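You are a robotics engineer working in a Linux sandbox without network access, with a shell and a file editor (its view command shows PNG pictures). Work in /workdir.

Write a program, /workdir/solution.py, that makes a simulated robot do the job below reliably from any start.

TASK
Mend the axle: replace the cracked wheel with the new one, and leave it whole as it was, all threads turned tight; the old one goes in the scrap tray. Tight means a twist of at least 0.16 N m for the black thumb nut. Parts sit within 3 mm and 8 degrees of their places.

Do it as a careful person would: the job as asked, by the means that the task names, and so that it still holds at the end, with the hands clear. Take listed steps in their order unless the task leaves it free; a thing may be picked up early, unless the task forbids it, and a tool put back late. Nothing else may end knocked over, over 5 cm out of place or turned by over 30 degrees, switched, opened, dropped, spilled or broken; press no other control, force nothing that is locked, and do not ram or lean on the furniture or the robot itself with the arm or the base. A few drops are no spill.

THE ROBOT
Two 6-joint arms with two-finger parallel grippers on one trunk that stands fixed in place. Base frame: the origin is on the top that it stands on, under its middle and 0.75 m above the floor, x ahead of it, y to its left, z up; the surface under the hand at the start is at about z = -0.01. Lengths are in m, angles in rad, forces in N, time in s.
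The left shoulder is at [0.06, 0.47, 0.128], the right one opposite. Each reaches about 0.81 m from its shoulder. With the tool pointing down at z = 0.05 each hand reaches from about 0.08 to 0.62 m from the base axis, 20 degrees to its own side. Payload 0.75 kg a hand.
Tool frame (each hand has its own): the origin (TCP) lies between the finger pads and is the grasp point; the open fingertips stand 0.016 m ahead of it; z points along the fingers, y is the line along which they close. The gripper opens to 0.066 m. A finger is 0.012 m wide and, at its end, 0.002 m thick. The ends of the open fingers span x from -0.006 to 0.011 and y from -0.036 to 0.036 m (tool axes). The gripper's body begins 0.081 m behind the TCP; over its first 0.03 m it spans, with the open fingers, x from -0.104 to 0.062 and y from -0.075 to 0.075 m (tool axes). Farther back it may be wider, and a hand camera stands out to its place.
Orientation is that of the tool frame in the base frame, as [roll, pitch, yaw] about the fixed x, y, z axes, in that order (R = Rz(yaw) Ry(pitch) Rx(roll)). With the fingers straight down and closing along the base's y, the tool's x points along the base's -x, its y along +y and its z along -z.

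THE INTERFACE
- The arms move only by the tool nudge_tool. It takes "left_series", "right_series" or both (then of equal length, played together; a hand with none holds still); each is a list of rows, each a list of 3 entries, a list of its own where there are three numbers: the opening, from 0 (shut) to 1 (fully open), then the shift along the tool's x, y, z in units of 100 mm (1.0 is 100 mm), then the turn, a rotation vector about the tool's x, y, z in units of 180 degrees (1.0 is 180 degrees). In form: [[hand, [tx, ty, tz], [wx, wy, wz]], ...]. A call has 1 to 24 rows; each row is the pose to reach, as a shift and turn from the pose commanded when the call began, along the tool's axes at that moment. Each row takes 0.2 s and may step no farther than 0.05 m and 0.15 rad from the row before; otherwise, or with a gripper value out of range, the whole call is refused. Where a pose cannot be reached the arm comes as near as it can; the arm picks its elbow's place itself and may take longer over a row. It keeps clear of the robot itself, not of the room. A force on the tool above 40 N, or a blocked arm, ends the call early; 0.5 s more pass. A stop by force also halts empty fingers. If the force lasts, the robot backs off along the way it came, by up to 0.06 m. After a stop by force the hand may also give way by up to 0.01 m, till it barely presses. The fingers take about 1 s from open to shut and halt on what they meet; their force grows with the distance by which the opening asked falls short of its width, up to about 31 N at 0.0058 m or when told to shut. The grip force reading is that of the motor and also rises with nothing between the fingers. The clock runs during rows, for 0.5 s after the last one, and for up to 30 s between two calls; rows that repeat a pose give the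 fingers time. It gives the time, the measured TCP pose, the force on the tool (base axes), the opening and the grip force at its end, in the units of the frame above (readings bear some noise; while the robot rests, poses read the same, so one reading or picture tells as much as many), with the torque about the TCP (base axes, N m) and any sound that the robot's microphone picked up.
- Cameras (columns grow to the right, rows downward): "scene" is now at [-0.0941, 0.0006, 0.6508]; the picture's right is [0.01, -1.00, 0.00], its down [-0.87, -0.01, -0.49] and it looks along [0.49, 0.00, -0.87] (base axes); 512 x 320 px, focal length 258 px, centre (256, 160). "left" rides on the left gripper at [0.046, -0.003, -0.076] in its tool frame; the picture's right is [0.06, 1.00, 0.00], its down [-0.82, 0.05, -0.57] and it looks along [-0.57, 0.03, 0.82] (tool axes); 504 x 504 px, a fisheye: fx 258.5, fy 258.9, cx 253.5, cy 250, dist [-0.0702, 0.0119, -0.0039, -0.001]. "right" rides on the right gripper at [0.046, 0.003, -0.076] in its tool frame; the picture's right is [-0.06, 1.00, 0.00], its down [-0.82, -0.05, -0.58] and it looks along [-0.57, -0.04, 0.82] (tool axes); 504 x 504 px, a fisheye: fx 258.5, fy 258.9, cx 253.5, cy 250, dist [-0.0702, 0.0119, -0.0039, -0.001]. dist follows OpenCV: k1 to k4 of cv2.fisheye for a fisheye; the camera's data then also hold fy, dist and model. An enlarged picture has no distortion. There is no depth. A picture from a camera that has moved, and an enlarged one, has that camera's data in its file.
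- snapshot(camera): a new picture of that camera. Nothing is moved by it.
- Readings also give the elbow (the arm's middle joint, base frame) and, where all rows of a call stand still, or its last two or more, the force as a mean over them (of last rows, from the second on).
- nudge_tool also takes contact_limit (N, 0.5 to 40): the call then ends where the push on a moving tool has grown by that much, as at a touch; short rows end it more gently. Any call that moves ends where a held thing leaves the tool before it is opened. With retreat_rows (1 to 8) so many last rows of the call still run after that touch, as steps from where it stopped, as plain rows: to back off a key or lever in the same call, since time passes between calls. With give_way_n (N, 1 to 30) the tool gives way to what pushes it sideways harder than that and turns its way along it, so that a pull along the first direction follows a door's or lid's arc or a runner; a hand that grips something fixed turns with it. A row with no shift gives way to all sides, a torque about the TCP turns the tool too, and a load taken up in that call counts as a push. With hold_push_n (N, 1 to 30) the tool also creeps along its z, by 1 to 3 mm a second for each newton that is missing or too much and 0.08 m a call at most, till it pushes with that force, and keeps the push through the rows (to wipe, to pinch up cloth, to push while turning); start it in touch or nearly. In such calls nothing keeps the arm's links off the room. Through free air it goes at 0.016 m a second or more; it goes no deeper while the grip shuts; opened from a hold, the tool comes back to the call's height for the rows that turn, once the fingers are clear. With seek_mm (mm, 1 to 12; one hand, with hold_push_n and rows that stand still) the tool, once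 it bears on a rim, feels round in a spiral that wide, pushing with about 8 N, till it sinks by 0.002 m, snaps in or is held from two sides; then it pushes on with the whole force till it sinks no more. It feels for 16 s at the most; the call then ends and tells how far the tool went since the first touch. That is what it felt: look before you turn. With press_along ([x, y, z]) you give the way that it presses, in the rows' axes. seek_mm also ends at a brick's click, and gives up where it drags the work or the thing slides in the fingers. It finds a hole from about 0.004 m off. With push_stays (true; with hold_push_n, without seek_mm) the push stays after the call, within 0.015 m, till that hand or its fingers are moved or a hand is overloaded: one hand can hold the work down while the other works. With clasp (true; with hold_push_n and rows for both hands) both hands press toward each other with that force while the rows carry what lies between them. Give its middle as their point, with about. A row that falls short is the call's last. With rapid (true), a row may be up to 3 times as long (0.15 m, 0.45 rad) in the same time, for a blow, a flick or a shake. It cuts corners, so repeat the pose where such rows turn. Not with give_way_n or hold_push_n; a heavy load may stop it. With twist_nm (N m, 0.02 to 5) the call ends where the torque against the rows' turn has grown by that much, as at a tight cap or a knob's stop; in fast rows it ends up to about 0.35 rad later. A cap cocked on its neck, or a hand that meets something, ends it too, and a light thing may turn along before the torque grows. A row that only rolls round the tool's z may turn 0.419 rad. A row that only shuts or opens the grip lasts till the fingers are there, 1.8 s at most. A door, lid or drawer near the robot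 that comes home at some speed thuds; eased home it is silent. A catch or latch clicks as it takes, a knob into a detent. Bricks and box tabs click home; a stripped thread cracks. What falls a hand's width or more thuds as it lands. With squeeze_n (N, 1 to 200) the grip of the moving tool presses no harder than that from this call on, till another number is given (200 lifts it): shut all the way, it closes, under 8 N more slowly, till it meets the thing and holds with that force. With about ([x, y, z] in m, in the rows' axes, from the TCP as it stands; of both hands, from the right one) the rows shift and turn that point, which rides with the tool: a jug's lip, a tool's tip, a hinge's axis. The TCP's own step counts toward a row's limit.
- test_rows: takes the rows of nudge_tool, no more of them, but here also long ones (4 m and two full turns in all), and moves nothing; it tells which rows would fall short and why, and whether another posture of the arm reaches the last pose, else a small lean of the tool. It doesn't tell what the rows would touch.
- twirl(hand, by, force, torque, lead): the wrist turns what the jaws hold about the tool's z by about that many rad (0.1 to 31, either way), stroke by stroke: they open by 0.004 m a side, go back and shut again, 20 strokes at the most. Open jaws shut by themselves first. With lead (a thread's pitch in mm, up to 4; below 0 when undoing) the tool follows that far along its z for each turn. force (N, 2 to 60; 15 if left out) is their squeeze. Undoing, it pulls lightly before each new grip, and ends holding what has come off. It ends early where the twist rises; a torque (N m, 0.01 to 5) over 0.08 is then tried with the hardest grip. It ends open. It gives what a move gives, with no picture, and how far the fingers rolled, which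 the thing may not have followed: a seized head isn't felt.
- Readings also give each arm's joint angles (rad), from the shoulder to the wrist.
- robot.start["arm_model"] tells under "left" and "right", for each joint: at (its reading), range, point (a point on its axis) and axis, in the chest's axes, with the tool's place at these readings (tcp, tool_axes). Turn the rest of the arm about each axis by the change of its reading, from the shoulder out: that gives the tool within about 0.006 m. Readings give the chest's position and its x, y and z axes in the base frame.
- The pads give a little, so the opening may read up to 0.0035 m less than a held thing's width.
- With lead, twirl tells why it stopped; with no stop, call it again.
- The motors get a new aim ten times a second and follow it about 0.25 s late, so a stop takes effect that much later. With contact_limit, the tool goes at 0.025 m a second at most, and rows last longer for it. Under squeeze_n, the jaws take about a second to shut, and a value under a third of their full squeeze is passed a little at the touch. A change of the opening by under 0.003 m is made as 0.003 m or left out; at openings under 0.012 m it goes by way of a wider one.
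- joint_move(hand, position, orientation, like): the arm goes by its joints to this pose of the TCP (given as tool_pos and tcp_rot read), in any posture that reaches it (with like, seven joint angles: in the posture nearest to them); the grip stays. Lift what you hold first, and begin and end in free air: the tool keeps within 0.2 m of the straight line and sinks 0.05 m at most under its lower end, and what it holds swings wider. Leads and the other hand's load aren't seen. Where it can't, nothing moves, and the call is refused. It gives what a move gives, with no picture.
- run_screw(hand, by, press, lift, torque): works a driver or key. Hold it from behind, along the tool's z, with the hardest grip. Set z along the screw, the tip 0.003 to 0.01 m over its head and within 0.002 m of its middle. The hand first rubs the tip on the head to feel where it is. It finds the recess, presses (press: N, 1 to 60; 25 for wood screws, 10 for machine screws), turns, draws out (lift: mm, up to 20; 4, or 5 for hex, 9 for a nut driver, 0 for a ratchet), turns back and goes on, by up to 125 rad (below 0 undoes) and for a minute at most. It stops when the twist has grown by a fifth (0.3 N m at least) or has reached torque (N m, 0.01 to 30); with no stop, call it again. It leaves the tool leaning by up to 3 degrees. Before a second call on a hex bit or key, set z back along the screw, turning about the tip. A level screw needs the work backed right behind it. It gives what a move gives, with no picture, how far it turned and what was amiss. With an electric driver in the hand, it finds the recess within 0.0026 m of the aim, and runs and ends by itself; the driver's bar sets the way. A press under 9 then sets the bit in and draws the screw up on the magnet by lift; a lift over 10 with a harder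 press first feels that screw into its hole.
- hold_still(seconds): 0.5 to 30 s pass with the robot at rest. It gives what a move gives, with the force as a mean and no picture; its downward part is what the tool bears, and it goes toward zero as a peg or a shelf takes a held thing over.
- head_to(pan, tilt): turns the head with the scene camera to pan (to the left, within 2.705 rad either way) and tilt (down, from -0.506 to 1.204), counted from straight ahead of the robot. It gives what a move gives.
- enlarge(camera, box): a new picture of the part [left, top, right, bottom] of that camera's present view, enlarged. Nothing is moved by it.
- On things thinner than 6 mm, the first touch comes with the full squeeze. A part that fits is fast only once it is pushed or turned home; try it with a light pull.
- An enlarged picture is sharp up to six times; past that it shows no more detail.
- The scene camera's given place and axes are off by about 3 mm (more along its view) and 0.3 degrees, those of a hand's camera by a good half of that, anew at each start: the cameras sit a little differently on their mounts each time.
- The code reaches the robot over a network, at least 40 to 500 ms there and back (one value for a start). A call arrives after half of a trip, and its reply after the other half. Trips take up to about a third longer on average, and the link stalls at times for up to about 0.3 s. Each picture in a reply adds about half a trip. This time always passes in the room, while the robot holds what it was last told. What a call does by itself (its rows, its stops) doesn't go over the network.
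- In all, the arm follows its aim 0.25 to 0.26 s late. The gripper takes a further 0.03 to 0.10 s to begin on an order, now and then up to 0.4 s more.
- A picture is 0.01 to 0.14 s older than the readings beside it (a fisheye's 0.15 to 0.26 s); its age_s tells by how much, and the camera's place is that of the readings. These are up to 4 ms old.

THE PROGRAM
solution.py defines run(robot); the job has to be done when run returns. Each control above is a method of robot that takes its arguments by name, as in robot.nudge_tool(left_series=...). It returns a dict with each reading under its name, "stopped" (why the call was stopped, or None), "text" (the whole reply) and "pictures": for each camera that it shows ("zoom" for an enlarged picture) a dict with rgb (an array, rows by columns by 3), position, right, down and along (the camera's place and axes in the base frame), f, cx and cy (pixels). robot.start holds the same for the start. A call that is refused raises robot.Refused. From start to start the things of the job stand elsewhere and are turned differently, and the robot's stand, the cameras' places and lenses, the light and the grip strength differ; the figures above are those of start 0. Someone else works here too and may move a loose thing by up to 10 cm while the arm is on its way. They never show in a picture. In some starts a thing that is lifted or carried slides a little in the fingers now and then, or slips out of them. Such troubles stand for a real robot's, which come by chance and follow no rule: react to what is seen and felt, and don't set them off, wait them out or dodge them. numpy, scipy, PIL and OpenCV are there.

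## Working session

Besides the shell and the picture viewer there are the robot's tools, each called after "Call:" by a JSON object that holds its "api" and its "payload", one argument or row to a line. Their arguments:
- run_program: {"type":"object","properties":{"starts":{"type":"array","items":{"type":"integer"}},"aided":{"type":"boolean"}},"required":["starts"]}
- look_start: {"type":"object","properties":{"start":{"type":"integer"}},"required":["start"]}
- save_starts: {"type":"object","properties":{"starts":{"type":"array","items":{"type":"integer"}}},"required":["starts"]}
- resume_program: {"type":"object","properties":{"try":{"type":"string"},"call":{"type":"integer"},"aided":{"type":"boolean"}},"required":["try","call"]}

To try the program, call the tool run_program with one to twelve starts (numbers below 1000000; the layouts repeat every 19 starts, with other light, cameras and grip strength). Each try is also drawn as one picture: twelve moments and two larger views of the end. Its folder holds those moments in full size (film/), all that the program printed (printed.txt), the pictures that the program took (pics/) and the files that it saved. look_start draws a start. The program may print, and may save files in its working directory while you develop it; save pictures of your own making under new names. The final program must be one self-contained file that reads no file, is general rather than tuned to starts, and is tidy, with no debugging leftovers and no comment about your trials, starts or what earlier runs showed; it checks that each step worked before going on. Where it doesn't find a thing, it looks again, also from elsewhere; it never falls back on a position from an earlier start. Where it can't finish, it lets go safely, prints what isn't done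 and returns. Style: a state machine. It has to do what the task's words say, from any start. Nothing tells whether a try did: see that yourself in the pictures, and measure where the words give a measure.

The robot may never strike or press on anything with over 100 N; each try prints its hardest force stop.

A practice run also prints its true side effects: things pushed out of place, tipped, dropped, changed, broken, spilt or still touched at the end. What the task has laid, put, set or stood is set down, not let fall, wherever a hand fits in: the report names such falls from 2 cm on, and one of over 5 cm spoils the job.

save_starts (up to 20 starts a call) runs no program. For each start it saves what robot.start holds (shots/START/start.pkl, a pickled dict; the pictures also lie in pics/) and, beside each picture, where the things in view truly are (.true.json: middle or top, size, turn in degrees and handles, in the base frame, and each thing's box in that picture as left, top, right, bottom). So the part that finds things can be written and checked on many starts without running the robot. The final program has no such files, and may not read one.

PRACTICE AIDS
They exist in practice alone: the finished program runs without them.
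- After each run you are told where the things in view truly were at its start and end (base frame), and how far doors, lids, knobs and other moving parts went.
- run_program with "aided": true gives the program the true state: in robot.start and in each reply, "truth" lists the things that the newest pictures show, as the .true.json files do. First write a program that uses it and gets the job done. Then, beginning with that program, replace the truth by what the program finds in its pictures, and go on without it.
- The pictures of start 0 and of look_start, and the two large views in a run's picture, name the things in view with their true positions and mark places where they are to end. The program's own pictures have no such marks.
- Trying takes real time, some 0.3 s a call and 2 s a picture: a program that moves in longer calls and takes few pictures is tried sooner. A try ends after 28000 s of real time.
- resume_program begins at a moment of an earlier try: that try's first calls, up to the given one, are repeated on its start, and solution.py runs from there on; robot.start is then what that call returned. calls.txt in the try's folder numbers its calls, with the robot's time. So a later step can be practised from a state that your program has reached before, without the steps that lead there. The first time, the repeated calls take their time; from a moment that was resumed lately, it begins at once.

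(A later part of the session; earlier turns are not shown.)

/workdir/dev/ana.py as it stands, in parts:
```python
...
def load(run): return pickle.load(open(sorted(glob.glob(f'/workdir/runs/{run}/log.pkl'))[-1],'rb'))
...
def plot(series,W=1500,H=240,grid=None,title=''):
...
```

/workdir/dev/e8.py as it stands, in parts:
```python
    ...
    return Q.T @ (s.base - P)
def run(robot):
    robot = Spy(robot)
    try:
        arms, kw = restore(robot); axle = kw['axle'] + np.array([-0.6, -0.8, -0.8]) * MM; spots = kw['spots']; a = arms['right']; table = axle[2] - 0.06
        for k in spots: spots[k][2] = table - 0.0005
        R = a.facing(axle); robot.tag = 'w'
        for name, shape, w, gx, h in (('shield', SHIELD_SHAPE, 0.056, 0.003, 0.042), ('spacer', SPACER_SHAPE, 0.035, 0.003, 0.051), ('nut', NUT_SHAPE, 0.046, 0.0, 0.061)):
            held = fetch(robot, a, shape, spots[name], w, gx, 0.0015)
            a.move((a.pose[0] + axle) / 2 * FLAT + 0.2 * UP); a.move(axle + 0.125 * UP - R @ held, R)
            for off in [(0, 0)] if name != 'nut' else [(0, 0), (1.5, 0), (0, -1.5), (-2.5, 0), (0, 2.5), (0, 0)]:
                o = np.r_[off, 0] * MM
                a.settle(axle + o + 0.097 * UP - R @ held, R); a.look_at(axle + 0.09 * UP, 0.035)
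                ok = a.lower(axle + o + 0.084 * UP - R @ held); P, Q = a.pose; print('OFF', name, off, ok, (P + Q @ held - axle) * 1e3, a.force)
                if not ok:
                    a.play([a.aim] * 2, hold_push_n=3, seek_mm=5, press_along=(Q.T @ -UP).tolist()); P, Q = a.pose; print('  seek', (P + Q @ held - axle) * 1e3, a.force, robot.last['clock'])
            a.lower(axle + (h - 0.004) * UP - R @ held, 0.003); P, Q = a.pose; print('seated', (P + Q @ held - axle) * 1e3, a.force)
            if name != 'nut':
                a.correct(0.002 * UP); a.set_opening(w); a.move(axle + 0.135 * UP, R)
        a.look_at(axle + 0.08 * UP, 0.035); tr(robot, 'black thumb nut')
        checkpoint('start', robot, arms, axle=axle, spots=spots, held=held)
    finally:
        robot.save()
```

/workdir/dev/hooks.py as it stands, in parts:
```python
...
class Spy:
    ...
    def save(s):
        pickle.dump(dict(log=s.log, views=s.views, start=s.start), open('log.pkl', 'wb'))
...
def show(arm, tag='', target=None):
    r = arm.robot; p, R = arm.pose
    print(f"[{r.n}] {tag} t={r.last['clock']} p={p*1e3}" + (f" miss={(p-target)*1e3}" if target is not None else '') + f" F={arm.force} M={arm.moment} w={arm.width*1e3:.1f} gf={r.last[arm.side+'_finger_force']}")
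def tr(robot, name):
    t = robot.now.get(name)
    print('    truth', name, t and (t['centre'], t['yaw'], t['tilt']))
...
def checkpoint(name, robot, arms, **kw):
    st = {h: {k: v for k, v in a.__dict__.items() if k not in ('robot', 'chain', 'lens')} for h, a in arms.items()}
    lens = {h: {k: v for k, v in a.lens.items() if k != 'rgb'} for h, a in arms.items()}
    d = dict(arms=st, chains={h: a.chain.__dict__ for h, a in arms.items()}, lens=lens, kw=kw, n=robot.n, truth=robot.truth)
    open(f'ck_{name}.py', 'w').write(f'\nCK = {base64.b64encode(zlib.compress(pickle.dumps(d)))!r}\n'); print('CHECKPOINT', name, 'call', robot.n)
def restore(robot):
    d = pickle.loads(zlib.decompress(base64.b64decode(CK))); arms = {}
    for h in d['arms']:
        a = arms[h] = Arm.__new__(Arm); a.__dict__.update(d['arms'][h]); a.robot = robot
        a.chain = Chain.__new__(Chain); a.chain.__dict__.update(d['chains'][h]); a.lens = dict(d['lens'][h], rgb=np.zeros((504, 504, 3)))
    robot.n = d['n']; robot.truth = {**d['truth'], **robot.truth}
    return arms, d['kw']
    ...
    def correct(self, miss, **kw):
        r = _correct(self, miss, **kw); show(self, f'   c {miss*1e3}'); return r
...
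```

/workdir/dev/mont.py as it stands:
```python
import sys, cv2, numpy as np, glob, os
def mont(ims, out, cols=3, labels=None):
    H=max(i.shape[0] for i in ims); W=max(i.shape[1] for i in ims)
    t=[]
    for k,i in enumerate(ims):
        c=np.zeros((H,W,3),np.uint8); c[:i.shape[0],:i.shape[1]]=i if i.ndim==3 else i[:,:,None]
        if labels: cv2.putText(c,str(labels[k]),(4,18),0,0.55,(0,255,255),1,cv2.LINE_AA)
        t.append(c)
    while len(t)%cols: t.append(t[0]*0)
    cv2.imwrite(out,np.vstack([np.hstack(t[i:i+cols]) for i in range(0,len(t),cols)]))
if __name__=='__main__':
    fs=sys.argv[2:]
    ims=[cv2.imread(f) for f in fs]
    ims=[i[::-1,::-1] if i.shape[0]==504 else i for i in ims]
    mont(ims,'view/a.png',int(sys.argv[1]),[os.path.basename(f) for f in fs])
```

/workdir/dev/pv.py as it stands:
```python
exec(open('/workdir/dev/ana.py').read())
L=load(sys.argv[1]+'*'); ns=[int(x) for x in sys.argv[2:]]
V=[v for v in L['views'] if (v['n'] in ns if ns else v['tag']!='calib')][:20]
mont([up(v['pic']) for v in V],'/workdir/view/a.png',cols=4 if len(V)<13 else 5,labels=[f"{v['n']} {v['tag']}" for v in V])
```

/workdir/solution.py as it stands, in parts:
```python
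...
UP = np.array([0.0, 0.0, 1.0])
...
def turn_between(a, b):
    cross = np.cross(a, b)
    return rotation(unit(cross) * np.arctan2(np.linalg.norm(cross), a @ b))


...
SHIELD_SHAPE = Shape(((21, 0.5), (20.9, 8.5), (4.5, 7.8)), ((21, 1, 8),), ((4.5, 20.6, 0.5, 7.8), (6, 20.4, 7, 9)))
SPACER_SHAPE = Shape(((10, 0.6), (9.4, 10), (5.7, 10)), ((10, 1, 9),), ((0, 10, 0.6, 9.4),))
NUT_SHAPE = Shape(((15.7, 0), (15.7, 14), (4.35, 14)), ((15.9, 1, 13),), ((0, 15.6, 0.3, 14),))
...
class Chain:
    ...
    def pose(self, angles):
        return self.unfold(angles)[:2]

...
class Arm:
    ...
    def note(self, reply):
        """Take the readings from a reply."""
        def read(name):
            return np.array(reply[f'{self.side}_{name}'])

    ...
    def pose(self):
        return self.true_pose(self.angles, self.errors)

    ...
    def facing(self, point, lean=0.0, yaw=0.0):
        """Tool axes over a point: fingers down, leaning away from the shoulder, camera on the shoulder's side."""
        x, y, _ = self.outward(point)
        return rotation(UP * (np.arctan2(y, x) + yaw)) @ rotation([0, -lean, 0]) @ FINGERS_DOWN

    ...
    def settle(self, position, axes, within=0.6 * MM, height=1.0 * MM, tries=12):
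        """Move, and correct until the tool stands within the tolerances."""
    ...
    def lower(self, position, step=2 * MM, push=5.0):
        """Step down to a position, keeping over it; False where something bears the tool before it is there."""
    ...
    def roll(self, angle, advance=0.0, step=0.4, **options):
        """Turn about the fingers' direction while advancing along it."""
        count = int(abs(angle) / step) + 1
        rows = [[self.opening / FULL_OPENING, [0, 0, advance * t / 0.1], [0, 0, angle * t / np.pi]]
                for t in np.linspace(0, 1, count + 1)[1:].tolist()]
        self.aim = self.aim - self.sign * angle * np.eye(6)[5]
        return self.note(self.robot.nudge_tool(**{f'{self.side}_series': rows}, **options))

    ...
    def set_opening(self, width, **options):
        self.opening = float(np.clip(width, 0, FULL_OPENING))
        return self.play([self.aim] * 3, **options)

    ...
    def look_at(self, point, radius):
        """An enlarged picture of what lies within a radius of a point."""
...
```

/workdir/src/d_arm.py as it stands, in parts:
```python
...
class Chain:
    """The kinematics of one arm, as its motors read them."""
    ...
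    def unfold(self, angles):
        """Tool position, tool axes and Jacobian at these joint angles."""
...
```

Call:
{"api": "resume_program", "payload": {
  "try": "014_start13",
  "call": 230,
  "aided": true
}}

```text
start 13: the program ran to its end; ended at 634 s after 225 calls; force stops 0; side effects: rw shield is still touched; picture: runs/016_start13/film.png
truly, at the start (base frame, m): new wheel middle [0.255, 0.277, 0.014], turned -38.0 degrees; red dust shield middle [0.28, -0.003, 0.1], turned -92.0 degrees; black thumb nut middle [0.28, -0.003, 0.122], turned -92.0 degrees; blue axle cap middle [0.28, -0.003, 0.142], turned -92.0 degrees; cracked wheel middle [0.28, -0.003, 0.074], turned -92.0 degrees; scrap tray top [0.297, -0.301, -0.003], turned -70.0 degrees; scrap tray middle [0.297, -0.301, 0.009], turned -70.0 degrees; wheel leaflet middle [0.618, 0.074, 0.126], turned -78.0 degrees
truly, at the end (base frame, m): new wheel middle [0.255, 0.277, 0.014], turned -38.0 degrees; red dust shield middle [0.281, -0.003, 0.101], turned -96.0 degrees; steel spacer middle [0.28, -0.003, 0.111], turned -93.0 degrees; black thumb nut middle [0.213, -0.15, 0.0], turned 12.0 degrees; blue axle cap middle [0.14, -0.143, 0.001], turned -80.0 degrees; cracked wheel middle [0.28, -0.003, 0.074], turned -92.0 degrees; scrap tray top [0.297, -0.301, -0.003], turned -69.0 degrees; scrap tray middle [0.297, -0.301, 0.009], turned -69.0 degrees; wheel leaflet middle [0.618, 0.074, 0.126], turned -78.0 degrees
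ool> stopped in row 2 (right hand): it sank and bears again, or is held from two sides; the commanded pose is now the measured one the right tool went since the first touch: [-0.0165, 0.0069, -0.0399] | stopped in row 2 (right hand): it sank and bears again, or is held from two sides; the commanded pose is now the measured one
  seek [-15.93   7.48  51.79] [2.3 6.2 5.9] 506.6
OFF nut (1.5, 0) False [ 3.21 -0.41 84.73] [6.3 5.8 8.7]
  <408 nudge_tool> stopped in row 2 (right hand): it sank and bears again, or is held from two sides; the commanded pose is now the measured one the right tool went since the first touch: [0.0039, -0.0003, -0.0086] | stopped in row 2 (right hand): it sank and bears again, or is held from two sides; the commanded pose is now the measured one
  seek [ 7.33 -0.51 76.07] [3.2 6.5 2.3] 530.0
OFF nut (0, -1.5) False [-0.14 -0.98 91.68] [3.6 7.3 7.6]
  <422 nudge_tool> stopped in row 2 (right hand): it sank and bears again, or is held from two sides; the commanded pose is now the measured one the right tool went since the first touch: [-0.0185, 0.0113, -0.04] | stopped in row 2 (right hand): it sank and bears again, or is held from two sides; the commanded pose is now the measured one
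  seek [-18.2   10.49  51.69] [1.8 5.9 5.3] 559.0
OFF nut (-2.5, 0) False [-2.87 -0.21 91.59] [1.1 4.3 9.4]
  <434 nudge_tool>  the right tool went since the first touch: [0.0006, -0.0077, -0.006]
  seek [-2.03 -7.66 85.61] [-2.7 -2.9  2. ] 584.9
OFF nut (0, 2.5) False [-0.62  2.84 91.73] [3.3 7.  8. ]
  <445 nudge_tool> stopped in row 2 (right hand): it sank and bears again, or is held from two sides; the commanded pose is now the measured one the right tool went since the first touch: [-0.0157, 0.004, -0.04] | stopped in row 2 (right hand): it sank and bears again, or is held from two sides; the commanded pose is now the measured one
  seek [-15.82   7.37  51.73] [2.3 6.6 5.8] 611.0
OFF nut (0, 0) False [ 0.52 -0.02 91.55] [2.6 6.8 7.7]
  <454 nudge_tool> stopped in row 2 (right hand): it sank and bears again, or is held from two sides; the commanded pose is now the measured one the right tool went since the first touch: [0.0138, -0.0124, -0.0405] | stopped in row 2 (right hand): it sank and bears again, or is held from two sides; the commanded pose is now the measured one
  seek [ 14.99 -11.42  50.9 ] [-2.7 -4.4 -0.3] 633.6
seated [ 14.99 -11.42  50.9 ] [-2.7 -4.4 -0.3]
    truth black thumb nut ([0.213, -0.15, 0.0], 12.0, 0)
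CHECKPOINT start call 455
```

```bash
cd /workdir && head -20 runs/016*/printed.txt | cut -c1-200; python dev/pv.py 016
```

```text
lies [-0.05 -4.32 -1.67] 0.87
True
[249] at t=356.1 p=[  80.44 -261.     16.2 ] miss=[0.2  0.32 0.06] F=[-0.4  0.4  2.4] M=[0.   0.01 0.05] w=55.9 gf=0.1
held [ 3.16 -0.   16.48] [ 2.25  0.1  17.74] [-0.35 -0.  ] 0.9
OFF shield (0, 0) True [-0.13  0.21 82.67] [ 5.1 10.8  2.9]
seated [ 0.19 -0.28 45.35] [ 2.2  4.  10. ]
lies [-0.22 -4.41 -1.24] 0.94
True
[305] at t=412.4 p=[  69.06 -183.22   16.25] miss=[-0.82 -1.81  0.11] F=[-0.7 -0.2  1.8] M=[-0.04  0.02 -0.07] w=34.8 gf=0.1
held [ 2.03  0.   17.3 ] [ 2.14  0.03 17.34] [ 0.18 -0.02] 0.87
OFF spacer (0, 0) True [ 0.1  -1.04 80.31] [ 4.8 10.2  1.9]
seated [ 0.39  0.53 54.43] [2.8 6.7 8. ]
lies [ 1.27  0.01 -0.21] 0.44
True
[359] at t=466.6 p=[ 141.32 -209.62   15.41] miss=[ 0.05  0.37 -0.73] F=[-0.9  2.5  2.3] M=[-0.09  0.05 -0.07] w=45.6 gf=0.0
held [ 0.01 -0.   16.38] [ 1.96  3.76 17.54] [-0. -0.] 0.06
OFF nut (0, 0) False [ 0.62  0.18 91.63] [6.2 9.5 7.4]
  <388 nudge_tool> stopped in row 2 (right hand): it sank and bears again, or is held from two sides; the commanded pose is now the measured one the right tool went since the first touch: [-0.0165, 0.
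  seek [-15.93   7.48  51.79] [2.3 6.2 5.9] 506.6
OFF nut (1.5, 0) False [ 3.21 -0.41 84.73] [6.3 5.8 8.7]
```

View /workdir/view/a.png

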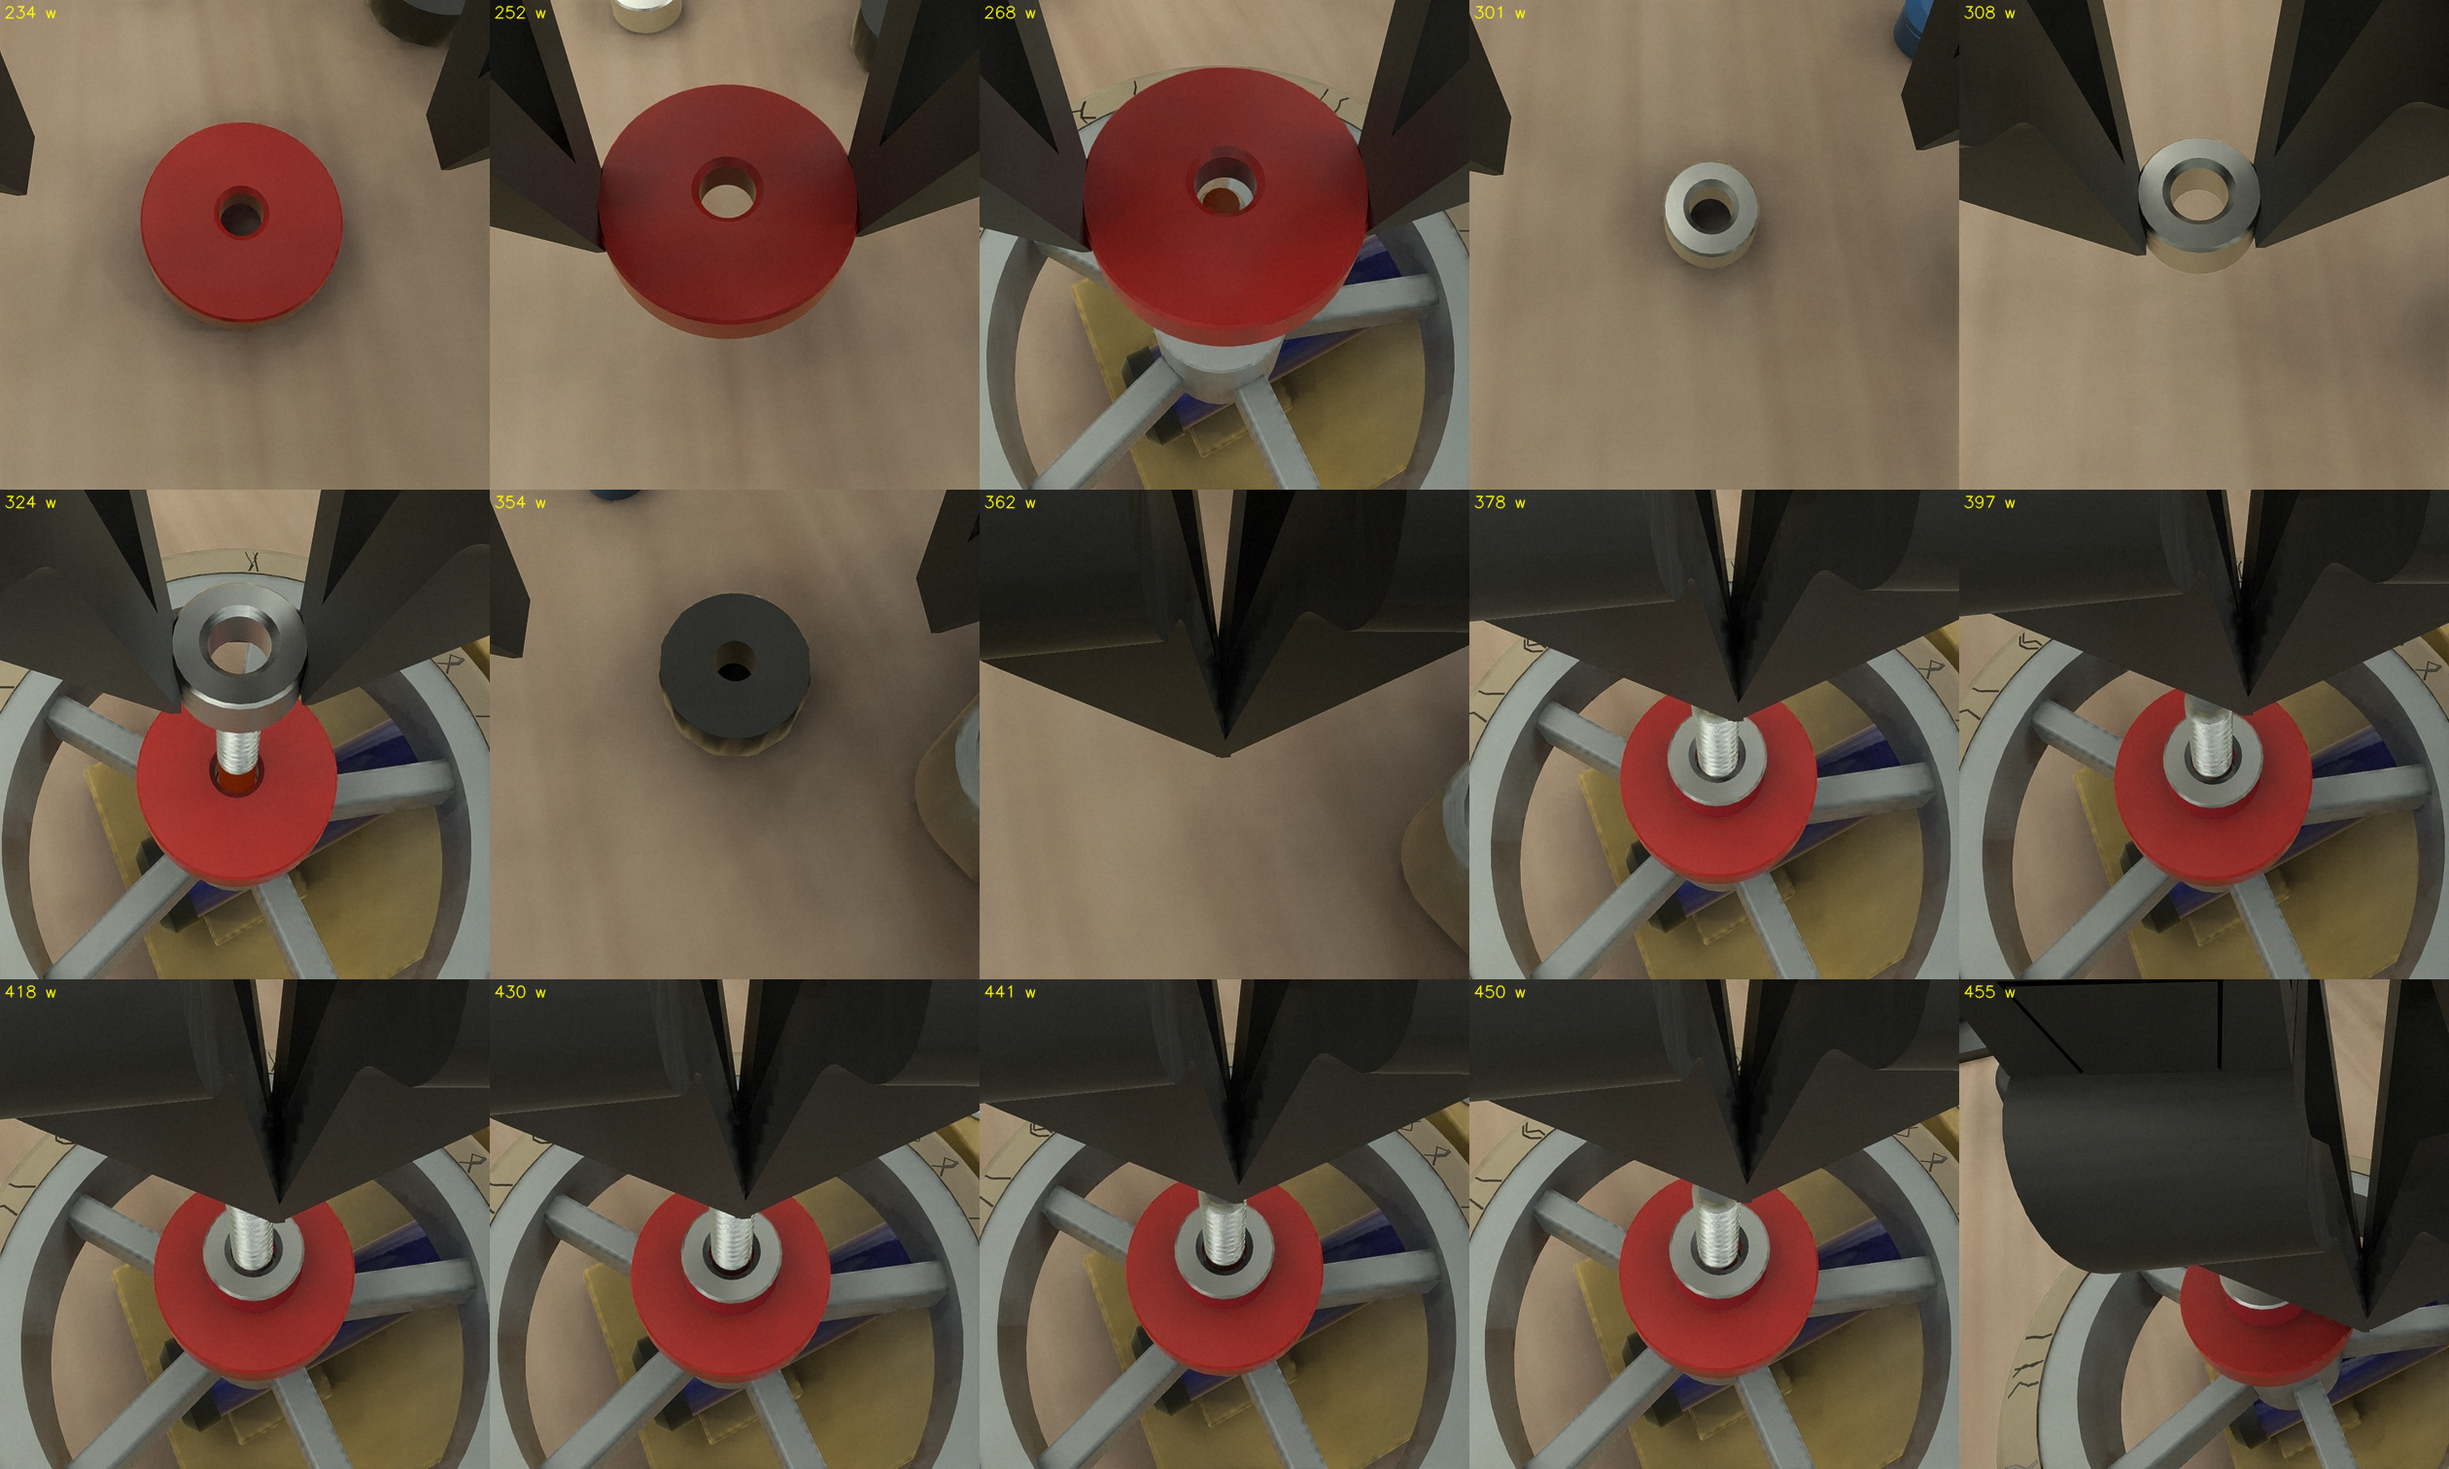

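```bash
cd /workdir && cat > /tmp/a.py <<'E'
exec(open('dev/ana.py').read())
L=load('016*')
for v in L['views'][2:10]: print(v['n'],{k[:9]:(t['centre'],t['tilt']) for k,t in v['truth'].items() if k[0] in 'rsb' and 'tray' not in k})
for n,name,kw,r in L['log']:
    if (284<=n<=297 or 353<=n<=361) and 'clock' in r: print(n,np.array(r['right_tool_pos'])*1e3,r['right_ft_force'],r['right_gripper_width'],np.array(kw['right_series'][-1][1])*100)
E
python /tmp/a.py
python - <<'E'
p='/workdir/dev/e8.py'; s=open(p).read()
s=s.replace("(('shield', SHIELD_SHAPE, 0.056, 0.003, 0.042), ('spacer', SPACER_SHAPE, 0.035, 0.003, 0.051), ('nut', NUT_SHAPE, 0.046, 0.0, 0.061))","(('nut', NUT_SHAPE, 0.046, 0.0, 0.061),)")
s=s.replace("        R = a.facing(axle); robot.tag","        spots['nut'][:2] = 0.205, -0.15; a.note(robot.start); robot.n = 362\n        R = a.facing(axle); robot.tag")
open(p,'w').write(s)
E
cat src/[a-d]*.py dev/hooks.py runs/014*/ck_wheel.py dev/e8.py > solution.py
```

```text
268 {'red dust ': ([0.28, -0.004, 0.151], 2), 'steel spa': ([0.078, -0.185, -0.002], 0), 'black thu': ([0.149, -0.21, 0.0], 0), 'blue axle': ([0.14, -0.143, 0.001], 0)}
301 {'red dust ': ([0.28, -0.003, 0.1], 0), 'steel spa': ([0.078, -0.185, -0.002], 0), 'black thu': ([0.149, -0.21, 0.0], 0), 'blue axle': ([0.14, -0.143, 0.001], 0)}
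308 {'red dust ': ([0.28, -0.003, 0.1], 0), 'steel spa': ([0.078, -0.19, 0.035], 1), 'black thu': ([0.149, -0.21, 0.0], 0), 'blue axle': ([0.14, -0.143, 0.001], 0)}
324 {'red dust ': ([0.28, -0.003, 0.1], 0), 'steel spa': ([0.281, -0.002, 0.156], 0), 'black thu': ([0.149, -0.21, 0.0], 0), 'blue axle': ([0.14, -0.143, 0.001], 0)}
354 {'red dust ': ([0.281, -0.002, 0.1], 0), 'steel spa': ([0.28, -0.002, 0.109], 0), 'black thu': ([0.191, -0.17, 0.0], 0), 'blue axle': ([0.14, -0.143, 0.001], 0)}
362 {'red dust ': ([0.281, -0.002, 0.1], 0), 'steel spa': ([0.28, -0.002, 0.109], 0), 'black thu': ([0.213, -0.15, 0.0], 0), 'blue axle': ([0.14, -0.143, 0.001], 0)}
378 {'red dust ': ([0.281, -0.002, 0.1], 0), 'steel spa': ([0.28, -0.002, 0.109], 0), 'black thu': ([0.213, -0.15, 0.0], 0), 'blue axle': ([0.14, -0.143, 0.001], 0)}
397 {'red dust ': ([0.281, -0.003, 0.1], 0), 'steel spa': ([0.281, -0.003, 0.109], 0), 'black thu': ([0.213, -0.15, 0.0], 0), 'blue axle': ([0.14, -0.143, 0.001], 0)}
284 [277.    3.2 129.1] [5.0, 9.3, 1.3] 0.04 [0.05 0.01 3.  ]
285 [276.9   3.1 125.6] [4.5, 8.7, 1.7] 0.0397 [-0.02 -0.03  3.  ]
286 [277.    3.2 123.1] [4.7, 8.5, 1.2] 0.0397 [-0.08 -0.06  3.  ]
287 [277.4   3.7 122. ] [3.5, 7.8, 0.9] 0.0397 [ 0.05 -0.02  3.  ]
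288 [276.8   3.3 118.1] [3.6, 9.0, 1.7] 0.0397 [0.5 0.1 3. ]
289 [276.8   2.9 114.4] [4.2, 8.8, 0.5] 0.0397 [ 0.11 -0.18  3.  ]
290 [277.3   3.4 113.9] [3.9, 8.7, 3.9] 0.0397 [-0.12 -0.07  3.  ]
291 [277.3   3.3 113.9] [4.5, 8.5, 5.2] 0.0397 [0.36 0.12 3.  ]
292 [277.2   3.2 113.9] [3.1, 5.6, 6.9] 0.0397 [0.3  0.15 3.  ]
293 [277.1   3.  113.9] [0.9, -0.1, 5.7] 0.0397 [0.21 0.12 3.  ]
294 [277.2   2.6 113.7] [2.2, 4.0, 10.0] 0.0397 [0.06 0.1  3.  ]
295 [277.2   2.6 113.7] [0.4, 0.4, 8.7] 0.0397 [-0.07 -0.   -2.  ]
296 [277.1   2.3 111.3] [1.1, 1.4, 2.7] 0.0559 [0. 0. 0.]
297 [275.8  -0.2 181.4] [-4.1, -9.9, -3.2] 0.0559 [ -1.29   0.89 -73.12]
353 [ 143.3 -203.2   51.9] [-0.5, 0.3, 2.5] 0.0656 [  6.5    0.54 119.19]
355 [ 143.  -203.5   51.1] [-0.9, 1.1, 1.1] 0.0456 [0. 0. 0.]
356 [ 143.6 -204.6   16.7] [-0.4, 1.7, 1.1] 0.0456 [ 2.37 -2.02 35.86]
357 [ 144.8 -205.4   15. ] [-0.2, 0.9, 2.8] 0.0456 [ 0.33 -0.98  0.44]
358 [ 144.6 -205.3   13.4] [-0.6, 0.9, 2.2] 0.0456 [0.03 0.11 2.  ]
359 [ 144.7 -205.    11.4] [-0.9, 2.5, 2.3] 0.0456 [ 0.05 -0.03  1.26]
360 [ 144.1 -205.2   11. ] [0.2, 1.6, 1.6] 0.0 [0. 0. 0.]
361 [ 143.4 -210.5   46.5] [-0.9, -1.2, -3.2] 0.0 [ -3.15  -0.68 -43.65]
```

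Call:
{"api": "resume_program", "payload": {
  "try": "016_start13",
  "call": 361,
  "aided": true
}}

```text
start 13: the program ran to its end; ended at 603 s after 122 calls; force stops 0; side effects: rw nut is still touched; picture: runs/017_start13/film.png
truly, at the start (base frame, m): new wheel middle [0.255, 0.277, 0.014], turned -38.0 degrees; red dust shield middle [0.28, -0.003, 0.1], turned -92.0 degrees; black thumb nut middle [0.28, -0.003, 0.122], turned -92.0 degrees; blue axle cap middle [0.28, -0.003, 0.142], turned -92.0 degrees; cracked wheel middle [0.28, -0.003, 0.074], turned -92.0 degrees; scrap tray top [0.297, -0.301, -0.003], turned -70.0 degrees; scrap tray middle [0.297, -0.301, 0.009], turned -70.0 degrees; wheel leaflet middle [0.618, 0.074, 0.126], turned -78.0 degrees
truly, at the end (base frame, m): new wheel middle [0.255, 0.277, 0.014], turned -38.0 degrees; red dust shield middle [0.281, -0.002, 0.1], turned -97.0 degrees; steel spacer middle [0.28, -0.002, 0.109], turned -93.0 degrees; black thumb nut middle [0.28, -0.003, 0.139], turned 17.0 degrees; blue axle cap middle [0.14, -0.143, 0.001], turned -80.0 degrees; cracked wheel middle [0.28, -0.003, 0.074], turned -92.0 degrees; scrap tray top [0.297, -0.301, -0.003], turned -69.0 degrees; scrap tray middle [0.297, -0.301, 0.009], turned -69.0 degrees; wheel leaflet middle [0.618, 0.074, 0.126], turned -78.0 degrees
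lies [ 0.31  0.92 -0.21] 0.71
True
[371] at t=480.8 p=[ 204.76 -148.72   16.26] miss=[-0.56  0.36  0.12] F=[0.  0.4 2.2] M=[-0.1  -0.01  0.03] w=45.6 gf=0.0
held [ 0.26 -0.   17.01] [-0.71 -0.11 16.98] [-0.1   0.12] 0.76
OFF nut (0, 0) True [-0.08 -0.46 80.84] [2.4 3.4 2.8]
OFF nut (1.5, 0) False [ 0.63 -0.39 91.47] [-0.7  3.7 10.3]
  <419 nudge_tool> stopped in row 2 (right hand): it sank and bears again, or is held from two sides; the commanded pose is now the measured one the right tool went since the first touch: [-0.0008, -0.0003, -0.0203] | stopped in row 2 (right hand): it sank and bears again, or is held from two sides; the commanded pose is now the measured one
  seek [-0.05 -0.08 71.45] [2.6 2.9 5.5] 526.3
OFF nut (0, -1.5) True [ 0.26 -0.97 83.3 ] [ 4.8 10.8  1.9]
OFF nut (-2.5, 0) False [-3.1   1.43 93.67] [3.6 6.5 8.8]
  <451 nudge_tool>  the right tool went since the first touch: [-0.0023, -0.0064, 0.0]
  seek [-5.61 -5.41 93.32] [-1.8 -5.4  1.3] 567.8
OFF nut (0, 2.5) False [ 0.86  4.43 93.34] [3.6 8.1 8.7]
  <460 nudge_tool> stopped in row 2 (right hand): it sank and bears again, or is held from two sides; the commanded pose is now the measured one the right tool went since the first touch: [-0.001, -0.0045, -0.0119] | stopped in row 2 (right hand): it sank and bears again, or is held from two sides; the commanded pose is now the measured one
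  seek [ 0.49 -0.11 81.35] [3.1 5.5 5.8] 584.5
OFF nut (0, 0) True [-0.07  0.24 83.19] [3.3 6.6 2. ]
seated [ 0.12 -0.11 80.72] [2.4 7.  7.2]
    truth black thumb nut ([0.28, -0.003, 0.139], 17.0, 7)
CHECKPOINT start call 484
```

```bash
cd /workdir && cat > /tmp/a.py <<'E'
exec(open('dev/ana.py').read())
st=load('011*')['start']; ch=Chain(st,'right'); ims=[]
for run in ('014*','015*','016*'):
    L=load(run); A=[]
    for n,name,kw,r in L['log']:
        if 'clock' in r:
            q=np.array(r['right_joint angles'])[Chain.JOINTS]; p,R,J=ch.unfold(q); tau=J.T@np.r_[r['right_ft_force'],r['right_moment']]
            A.append((tau[1]/J[2,1],r['right_ft_force'][2],r['right_tool_pos'][2]*1e3,abs(J[2,1]),tau[1]*np.sign(J[2,1])))
    A=np.array(A); ims.append(plot([A[:,0],A[:,1],np.clip(np.r_[0,np.diff(A[:,2])],-6,6),A[:,4]*2],grid=2,title=run+' red bearing, green Fz, blue dz, orange 2*tau',H=330))
cv2.imwrite('view/a.png',np.vstack(ims))
E
python /tmp/a.py
```

```text
(no output)
```

View /workdir/view/a.png

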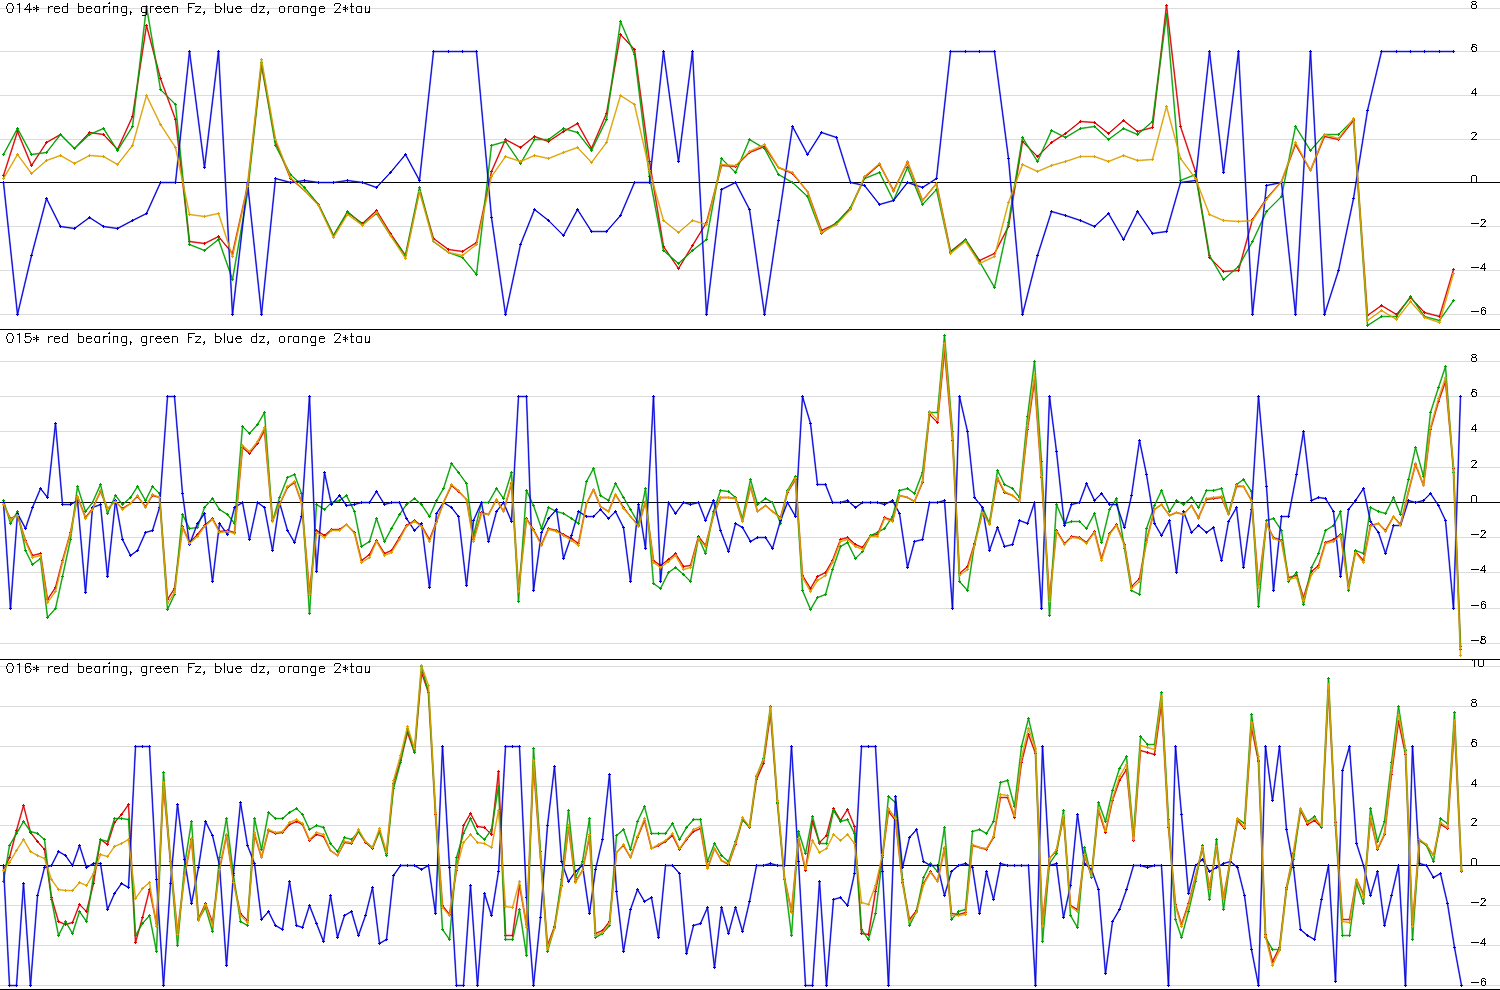

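```bash
cd /workdir && cp dev/e8.py dev/e9.py && python - <<'E'
p='/workdir/dev/e9.py'; s=open(p).read()
s=s[:s.index('def run')]+'''def run(robot):
    robot = Spy(robot)
    try:
        arms, kw = restore(robot); axle = kw['axle']; spots = kw['spots']; a = arms['right']; robot.tag = 'w'
        a.correct(0.004 * UP); a.set_opening(0.044); a.look_at(axle + 0.08 * UP, 0.035); tr(robot, 'black thumb nut')
        z = 0.0705 + 0.017
        for i in range(12):
            a.set_opening(0.042, squeeze_n=200); a.roll(-2.7 - a.rolled); p = axle + z * UP
            R = turn_between(a.pose[1][:, 2], -UP) @ a.pose[1]
            a.settle(p, R, 1.2e-3, 1.5e-3)
            a.set_opening(0, squeeze_n=10); show(a, 'shut', p)
            if i == 0: a.lower(p - 0.01 * UP, push=2); show(a, 'pressed', p)
            if i == 7: checkpoint('seat', robot, arms, **kw)
            rep = a.roll(5.4, 1.25e-3 * 5.4 / 6.28, twist_nm=0.2); z -= 1.25e-3 * 5.4 / 6.28; show(a, f'turned {a.rolled:.2f}', axle + z * UP)
            a.look_at(axle + 0.08 * UP, 0.035); tr(robot, 'black thumb nut')
            if rep['stopped']: break
        checkpoint('seated', robot, arms, **kw)
    finally:
        robot.save()
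'''
open(p,'w').write(s)
E
cat src/[a-d]*.py dev/hooks.py runs/017*/ck_start.py dev/e9.py > solution.py; tail -1 runs/017*/calls.txt
```

```text
483 603.2 s enlarge
```

Call:
{"api": "resume_program", "payload": {
  "try": "017_start13",
  "call": 483,
  "aided": true
}}

```text
start 13: the program ran to its end; ended at 699 s after 53 calls; force stops 0; side effects: rw nut is still touched; picture: runs/018_start13/film.png
truly, at the start (base frame, m): new wheel middle [0.255, 0.277, 0.014], turned -38.0 degrees; red dust shield middle [0.28, -0.003, 0.1], turned -92.0 degrees; black thumb nut middle [0.28, -0.003, 0.122], turned -92.0 degrees; blue axle cap middle [0.28, -0.003, 0.142], turned -92.0 degrees; cracked wheel middle [0.28, -0.003, 0.074], turned -92.0 degrees; scrap tray top [0.297, -0.301, -0.003], turned -70.0 degrees; scrap tray middle [0.297, -0.301, 0.009], turned -70.0 degrees; wheel leaflet middle [0.618, 0.074, 0.126], turned -78.0 degrees
truly, at the end (base frame, m): new wheel middle [0.255, 0.277, 0.014], turned -38.0 degrees; red dust shield middle [0.281, -0.002, 0.1], turned -97.0 degrees; black thumb nut middle [0.28, -0.003, 0.122], turned 26.0 degrees; blue axle cap middle [0.14, -0.143, 0.001], turned -80.0 degrees; cracked wheel middle [0.28, -0.003, 0.074], turned -92.0 degrees; scrap tray top [0.297, -0.301, -0.003], turned -69.0 degrees; scrap tray middle [0.297, -0.301, 0.009], turned -69.0 degrees; wheel leaflet middle [0.618, 0.074, 0.126], turned -78.0 degrees
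t ([0.28, -0.003, 0.128], 73.0, 0)
[501] shut t=627.4 p=[270.75  -2.85 146.48] miss=[0.48 0.55 0.91] F=[-0.9 -2.8 -0.1] M=[-0.07  0.03 -0.01] w=31.3 gf=8.8
[502] turned 2.70 t=630.8 p=[270.46  -3.04 145.28] miss=[0.19 0.37 0.79] F=[-2.  -2.5 -0.1] M=[0.03 0.1  0.13] w=31.3 gf=8.8
    truth black thumb nut ([0.28, -0.003, 0.127], 125.0, 0)
[508] shut t=639.8 p=[269.67  -3.9  143.39] miss=[-0.6 -0.5 -1.1] F=[-1.3 -1.7 -0.1] M=[-0.09 -0.02 -0.06] w=31.3 gf=8.6
[509] turned 2.69 t=644.0 p=[270.66  -4.28 142.71] miss=[ 0.39 -0.87 -0.71] F=[-1.4 -3.5  0.2] M=[ 0.05 -0.08  0.07] w=31.3 gf=9.0
    truth black thumb nut ([0.28, -0.003, 0.126], 177.0, 0)
[513] shut t=651.0 p=[271.35  -2.19 143.29] miss=[ 1.08  1.21 -0.13] F=[-0.8 -0.9 -0.5] M=[-0.01 -0.11 -0.1 ] w=30.8 gf=8.2
[514] turned 2.69 t=654.5 p=[270.55  -2.   142.69] miss=[0.29 1.41 0.35] F=[ 1.5  1.4 -0.2] M=[-0.04 -0.04  0.13] w=30.8 gf=8.6
    truth black thumb nut ([0.28, -0.003, 0.125], -132.0, 0)
[519] shut t=662.4 p=[268.89  -4.37 141.22] miss=[-1.38 -0.96 -1.12] F=[-1.3 -2.2  0.4] M=[ 0.04  0.02 -0.03] w=30.8 gf=8.1
[520] turned 2.69 t=667.4 p=[270.58  -5.05 140.83] miss=[ 0.31 -1.64 -0.44] F=[1.3 2.6 0.5] M=[0.09 0.01 0.13] w=30.5 gf=7.9
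    truth black thumb nut ([0.28, -0.003, 0.124], -76.0, 0)
[525] shut t=675.4 p=[271.16  -2.66 140.79] miss=[ 0.9   0.75 -0.48] F=[-2.7 -4.5 -0.1] M=[ 0.17 -0.06 -0.09] w=31.1 gf=8.0
[526] turned 2.69 t=678.8 p=[270.56  -1.26 140.49] miss=[0.29 2.14 0.3 ] F=[ 0.7  0.4 -0.8] M=[0.   0.   0.09] w=30.5 gf=9.4
    truth black thumb nut ([0.28, -0.003, 0.123], -19.0, 0)
[530] shut t=685.7 p=[270.96  -2.75 140.8 ] miss=[0.7  0.65 0.61] F=[-0.5 -1.2  0. ] M=[ 0.05  0.05 -0.05] w=31.3 gf=9.4
[531] turned 2.68 t=689.1 p=[270.66  -2.25 140.3 ] miss=[0.39 1.15 1.18] F=[1.9 3.3 0.8] M=[-0.11 -0.01  0.17] w=31.3 gf=9.3
    truth black thumb nut ([0.28, -0.003, 0.122], 37.0, 0)
[535] shut t=696.2 p=[270.08  -3.34 139.51] miss=[-0.18  0.07  0.4 ] F=[-0.6 -1.9 -0.1] M=[-0.01 -0.01  0.03] w=31.3 gf=8.9
CHECKPOINT seat call 535
  <536 nudge_tool> stopped in row 6 (right hand): the torque grew by the amount asked; the commanded pose is now the measured one stopped in row 6 (right hand): the torque grew by the amount asked; the commanded pose is now the measured one
[536] turned -0.90 t=698.8 p=[276.28 -15.09 137.58] miss=[  6.02 -11.69  -0.47] F=[-0.8 -5.2 -0.6] M=[ 0.01  0.   -0.11] w=25.4 gf=7.1
    truth black thumb nut ([0.28, -0.003, 0.122], 26.0, 0)
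CHECKPOINT seated call 537
```

```bash
cd /workdir && head -8 runs/018*/printed.txt | cut -c1-200; python - <<'E'
p='/workdir/dev/e9.py'; s=open(p).read()
s=s[:s.index('def run')]+'''def run(robot):
    robot = Spy(robot)
    try:
        arms, kw = restore(robot); axle = kw['axle']; spots = kw['spots']; a = arms['right']; robot.tag = 'w'
        a.set_opening(0, squeeze_n=200); a.roll(-0.2); r0 = a.rolled
        for i in range(26):
            a.roll(0.03); print(f'{0.03*(i+1):.2f} {a.rolled - r0:.3f}', a.moment, (a.pose[0] - axle) * 1e3, a.width)
        a.look_at(axle + 0.08 * UP, 0.035); tr(robot, 'black thumb nut')
    finally:
        robot.save()
'''
open(p,'w').write(s)
E
cat src/[a-d]*.py dev/hooks.py runs/018*/ck_seat.py dev/e9.py > solution.py
```

```text
    truth black thumb nut ([0.28, -0.003, 0.129], 19.0, 0)
[492] shut t=612.5 p=[269.85  -3.66 146.35] miss=[-0.41 -0.25 -0.29] F=[-0.2 -1.1  0.7] M=[0.14 0.08 0.01] w=30.8 gf=9.3
[493] pressed t=613.3 p=[269.85  -3.56 146.36] miss=[-0.41 -0.15 -0.28] F=[-1.3  0.6  4.3] M=[-0.04  0.13 -0.05] w=30.8 gf=8.9
[494] turned 2.68 t=617.5 p=[270.56  -3.94 144.94] miss=[ 0.29 -0.54 -0.62] F=[2.9 4.2 6.5] M=[-0.08  0.05  0.11] w=30.5 gf=8.5
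    truth black thumb nut ([0.28, -0.003, 0.128], 73.0, 0)
[501] shut t=627.4 p=[270.75  -2.85 146.48] miss=[0.48 0.55 0.91] F=[-0.9 -2.8 -0.1] M=[-0.07  0.03 -0.01] w=31.3 gf=8.8
[502] turned 2.70 t=630.8 p=[270.46  -3.04 145.28] miss=[0.19 0.37 0.79] F=[-2.  -2.5 -0.1] M=[0.03 0.1  0.13] w=31.3 gf=8.8
    truth black thumb nut ([0.28, -0.003, 0.127], 125.0, 0)
```

Call:
{"api": "resume_program", "payload": {
  "try": "018_start13",
  "call": 534,
  "aided": true
}}

```text
start 13: the program ran to its end; ended at 720 s after 29 calls; force stops 0; side effects: rw nut is still touched; picture: runs/019_start13/film.png
truly, at the start (base frame, m): new wheel middle [0.255, 0.277, 0.014], turned -38.0 degrees; red dust shield middle [0.28, -0.003, 0.1], turned -92.0 degrees; black thumb nut middle [0.28, -0.003, 0.122], turned -92.0 degrees; blue axle cap middle [0.28, -0.003, 0.142], turned -92.0 degrees; cracked wheel middle [0.28, -0.003, 0.074], turned -92.0 degrees; scrap tray top [0.297, -0.301, -0.003], turned -70.0 degrees; scrap tray middle [0.297, -0.301, 0.009], turned -70.0 degrees; wheel leaflet middle [0.618, 0.074, 0.126], turned -78.0 degrees
truly, at the end (base frame, m): new wheel middle [0.255, 0.277, 0.014], turned -38.0 degrees; red dust shield middle [0.281, -0.002, 0.1], turned -97.0 degrees; black thumb nut middle [0.28, -0.003, 0.122], turned 17.0 degrees; blue axle cap middle [0.14, -0.143, 0.001], turned -80.0 degrees; cracked wheel middle [0.28, -0.003, 0.074], turned -92.0 degrees; scrap tray top [0.297, -0.301, -0.003], turned -69.0 degrees; scrap tray middle [0.297, -0.301, 0.009], turned -69.0 degrees; wheel leaflet middle [0.618, 0.074, 0.126], turned -78.0 degrees
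0.03 0.010 [-0.17 -0.07  0.14] [-0.08 -0.03 80.18] 0.0308
0.06 0.041 [-0.15  0.02  0.13] [-0.09  0.07 80.17] 0.0308
0.09 0.071 [-0.15  0.04  0.17] [-0.08  0.07 80.17] 0.0308
0.12 0.101 [-0.1  -0.04  0.15] [-0.08  0.07 80.17] 0.0308
0.15 0.130 [-0.1   0.01  0.13] [-0.18  0.06 80.16] 0.0308
0.18 0.158 [-0.07  0.01  0.18] [-0.18  0.07 80.18] 0.0308
0.21 0.186 [-0.01  0.07  0.23] [-0.18  0.07 80.17] 0.0308
0.24 0.214 [0.01 0.06 0.22] [-0.18  0.17 80.17] 0.0308
0.27 0.251 [0.06 0.09 0.3 ] [-0.18  0.17 80.17] 0.0308
0.30 0.276 [0.22 0.11 0.29] [-0.18  0.17 80.17] 0.0308
0.33 0.304 [0.11 0.17 0.31] [-0.18  0.17 80.17] 0.0308
0.36 0.338 [0.18 0.08 0.34] [-0.18  0.17 80.16] 0.0308
0.39 0.364 [0.13 0.09 0.32] [-0.28  0.17 80.17] 0.0308
0.42 0.389 [0.12 0.09 0.35] [-0.28  0.17 80.17] 0.0308
0.45 0.426 [0.15 0.09 0.37] [-0.28  0.17 80.17] 0.0308
0.48 0.452 [0.12 0.07 0.4 ] [-0.28  0.27 80.17] 0.0308
0.51 0.484 [0.13 0.05 0.4 ] [-0.28  0.27 80.17] 0.0308
0.54 0.516 [0.15 0.06 0.37] [-0.28  0.27 80.17] 0.0308
0.57 0.546 [0.13 0.1  0.39] [-0.28  0.27 80.17] 0.0308
0.60 0.574 [-0.01  0.05  0.44] [-0.18  0.37 80.17] 0.0308
0.63 0.604 [-0.03  0.06  0.43] [ 0.02  0.37 80.16] 0.0308
0.66 0.637 [-0.07  0.07  0.34] [ 0.52  0.56 80.36] 0.0308
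0.69 0.656 [ 0.03 -0.09  0.29] [ 0.32  0.56 80.37] 0.0305
0.72 0.694 [ 0.05 -0.1   0.26] [ 0.12  0.47 80.37] 0.0305
0.75 0.729 [0.02 0.05 0.29] [ 0.42  0.46 80.36] 0.0302
0.78 0.754 [ 0.01 -0.12  0.33] [ 0.22  0.46 80.37] 0.03
    truth black thumb nut ([0.28, -0.003, 0.122], 17.0, 0)
```

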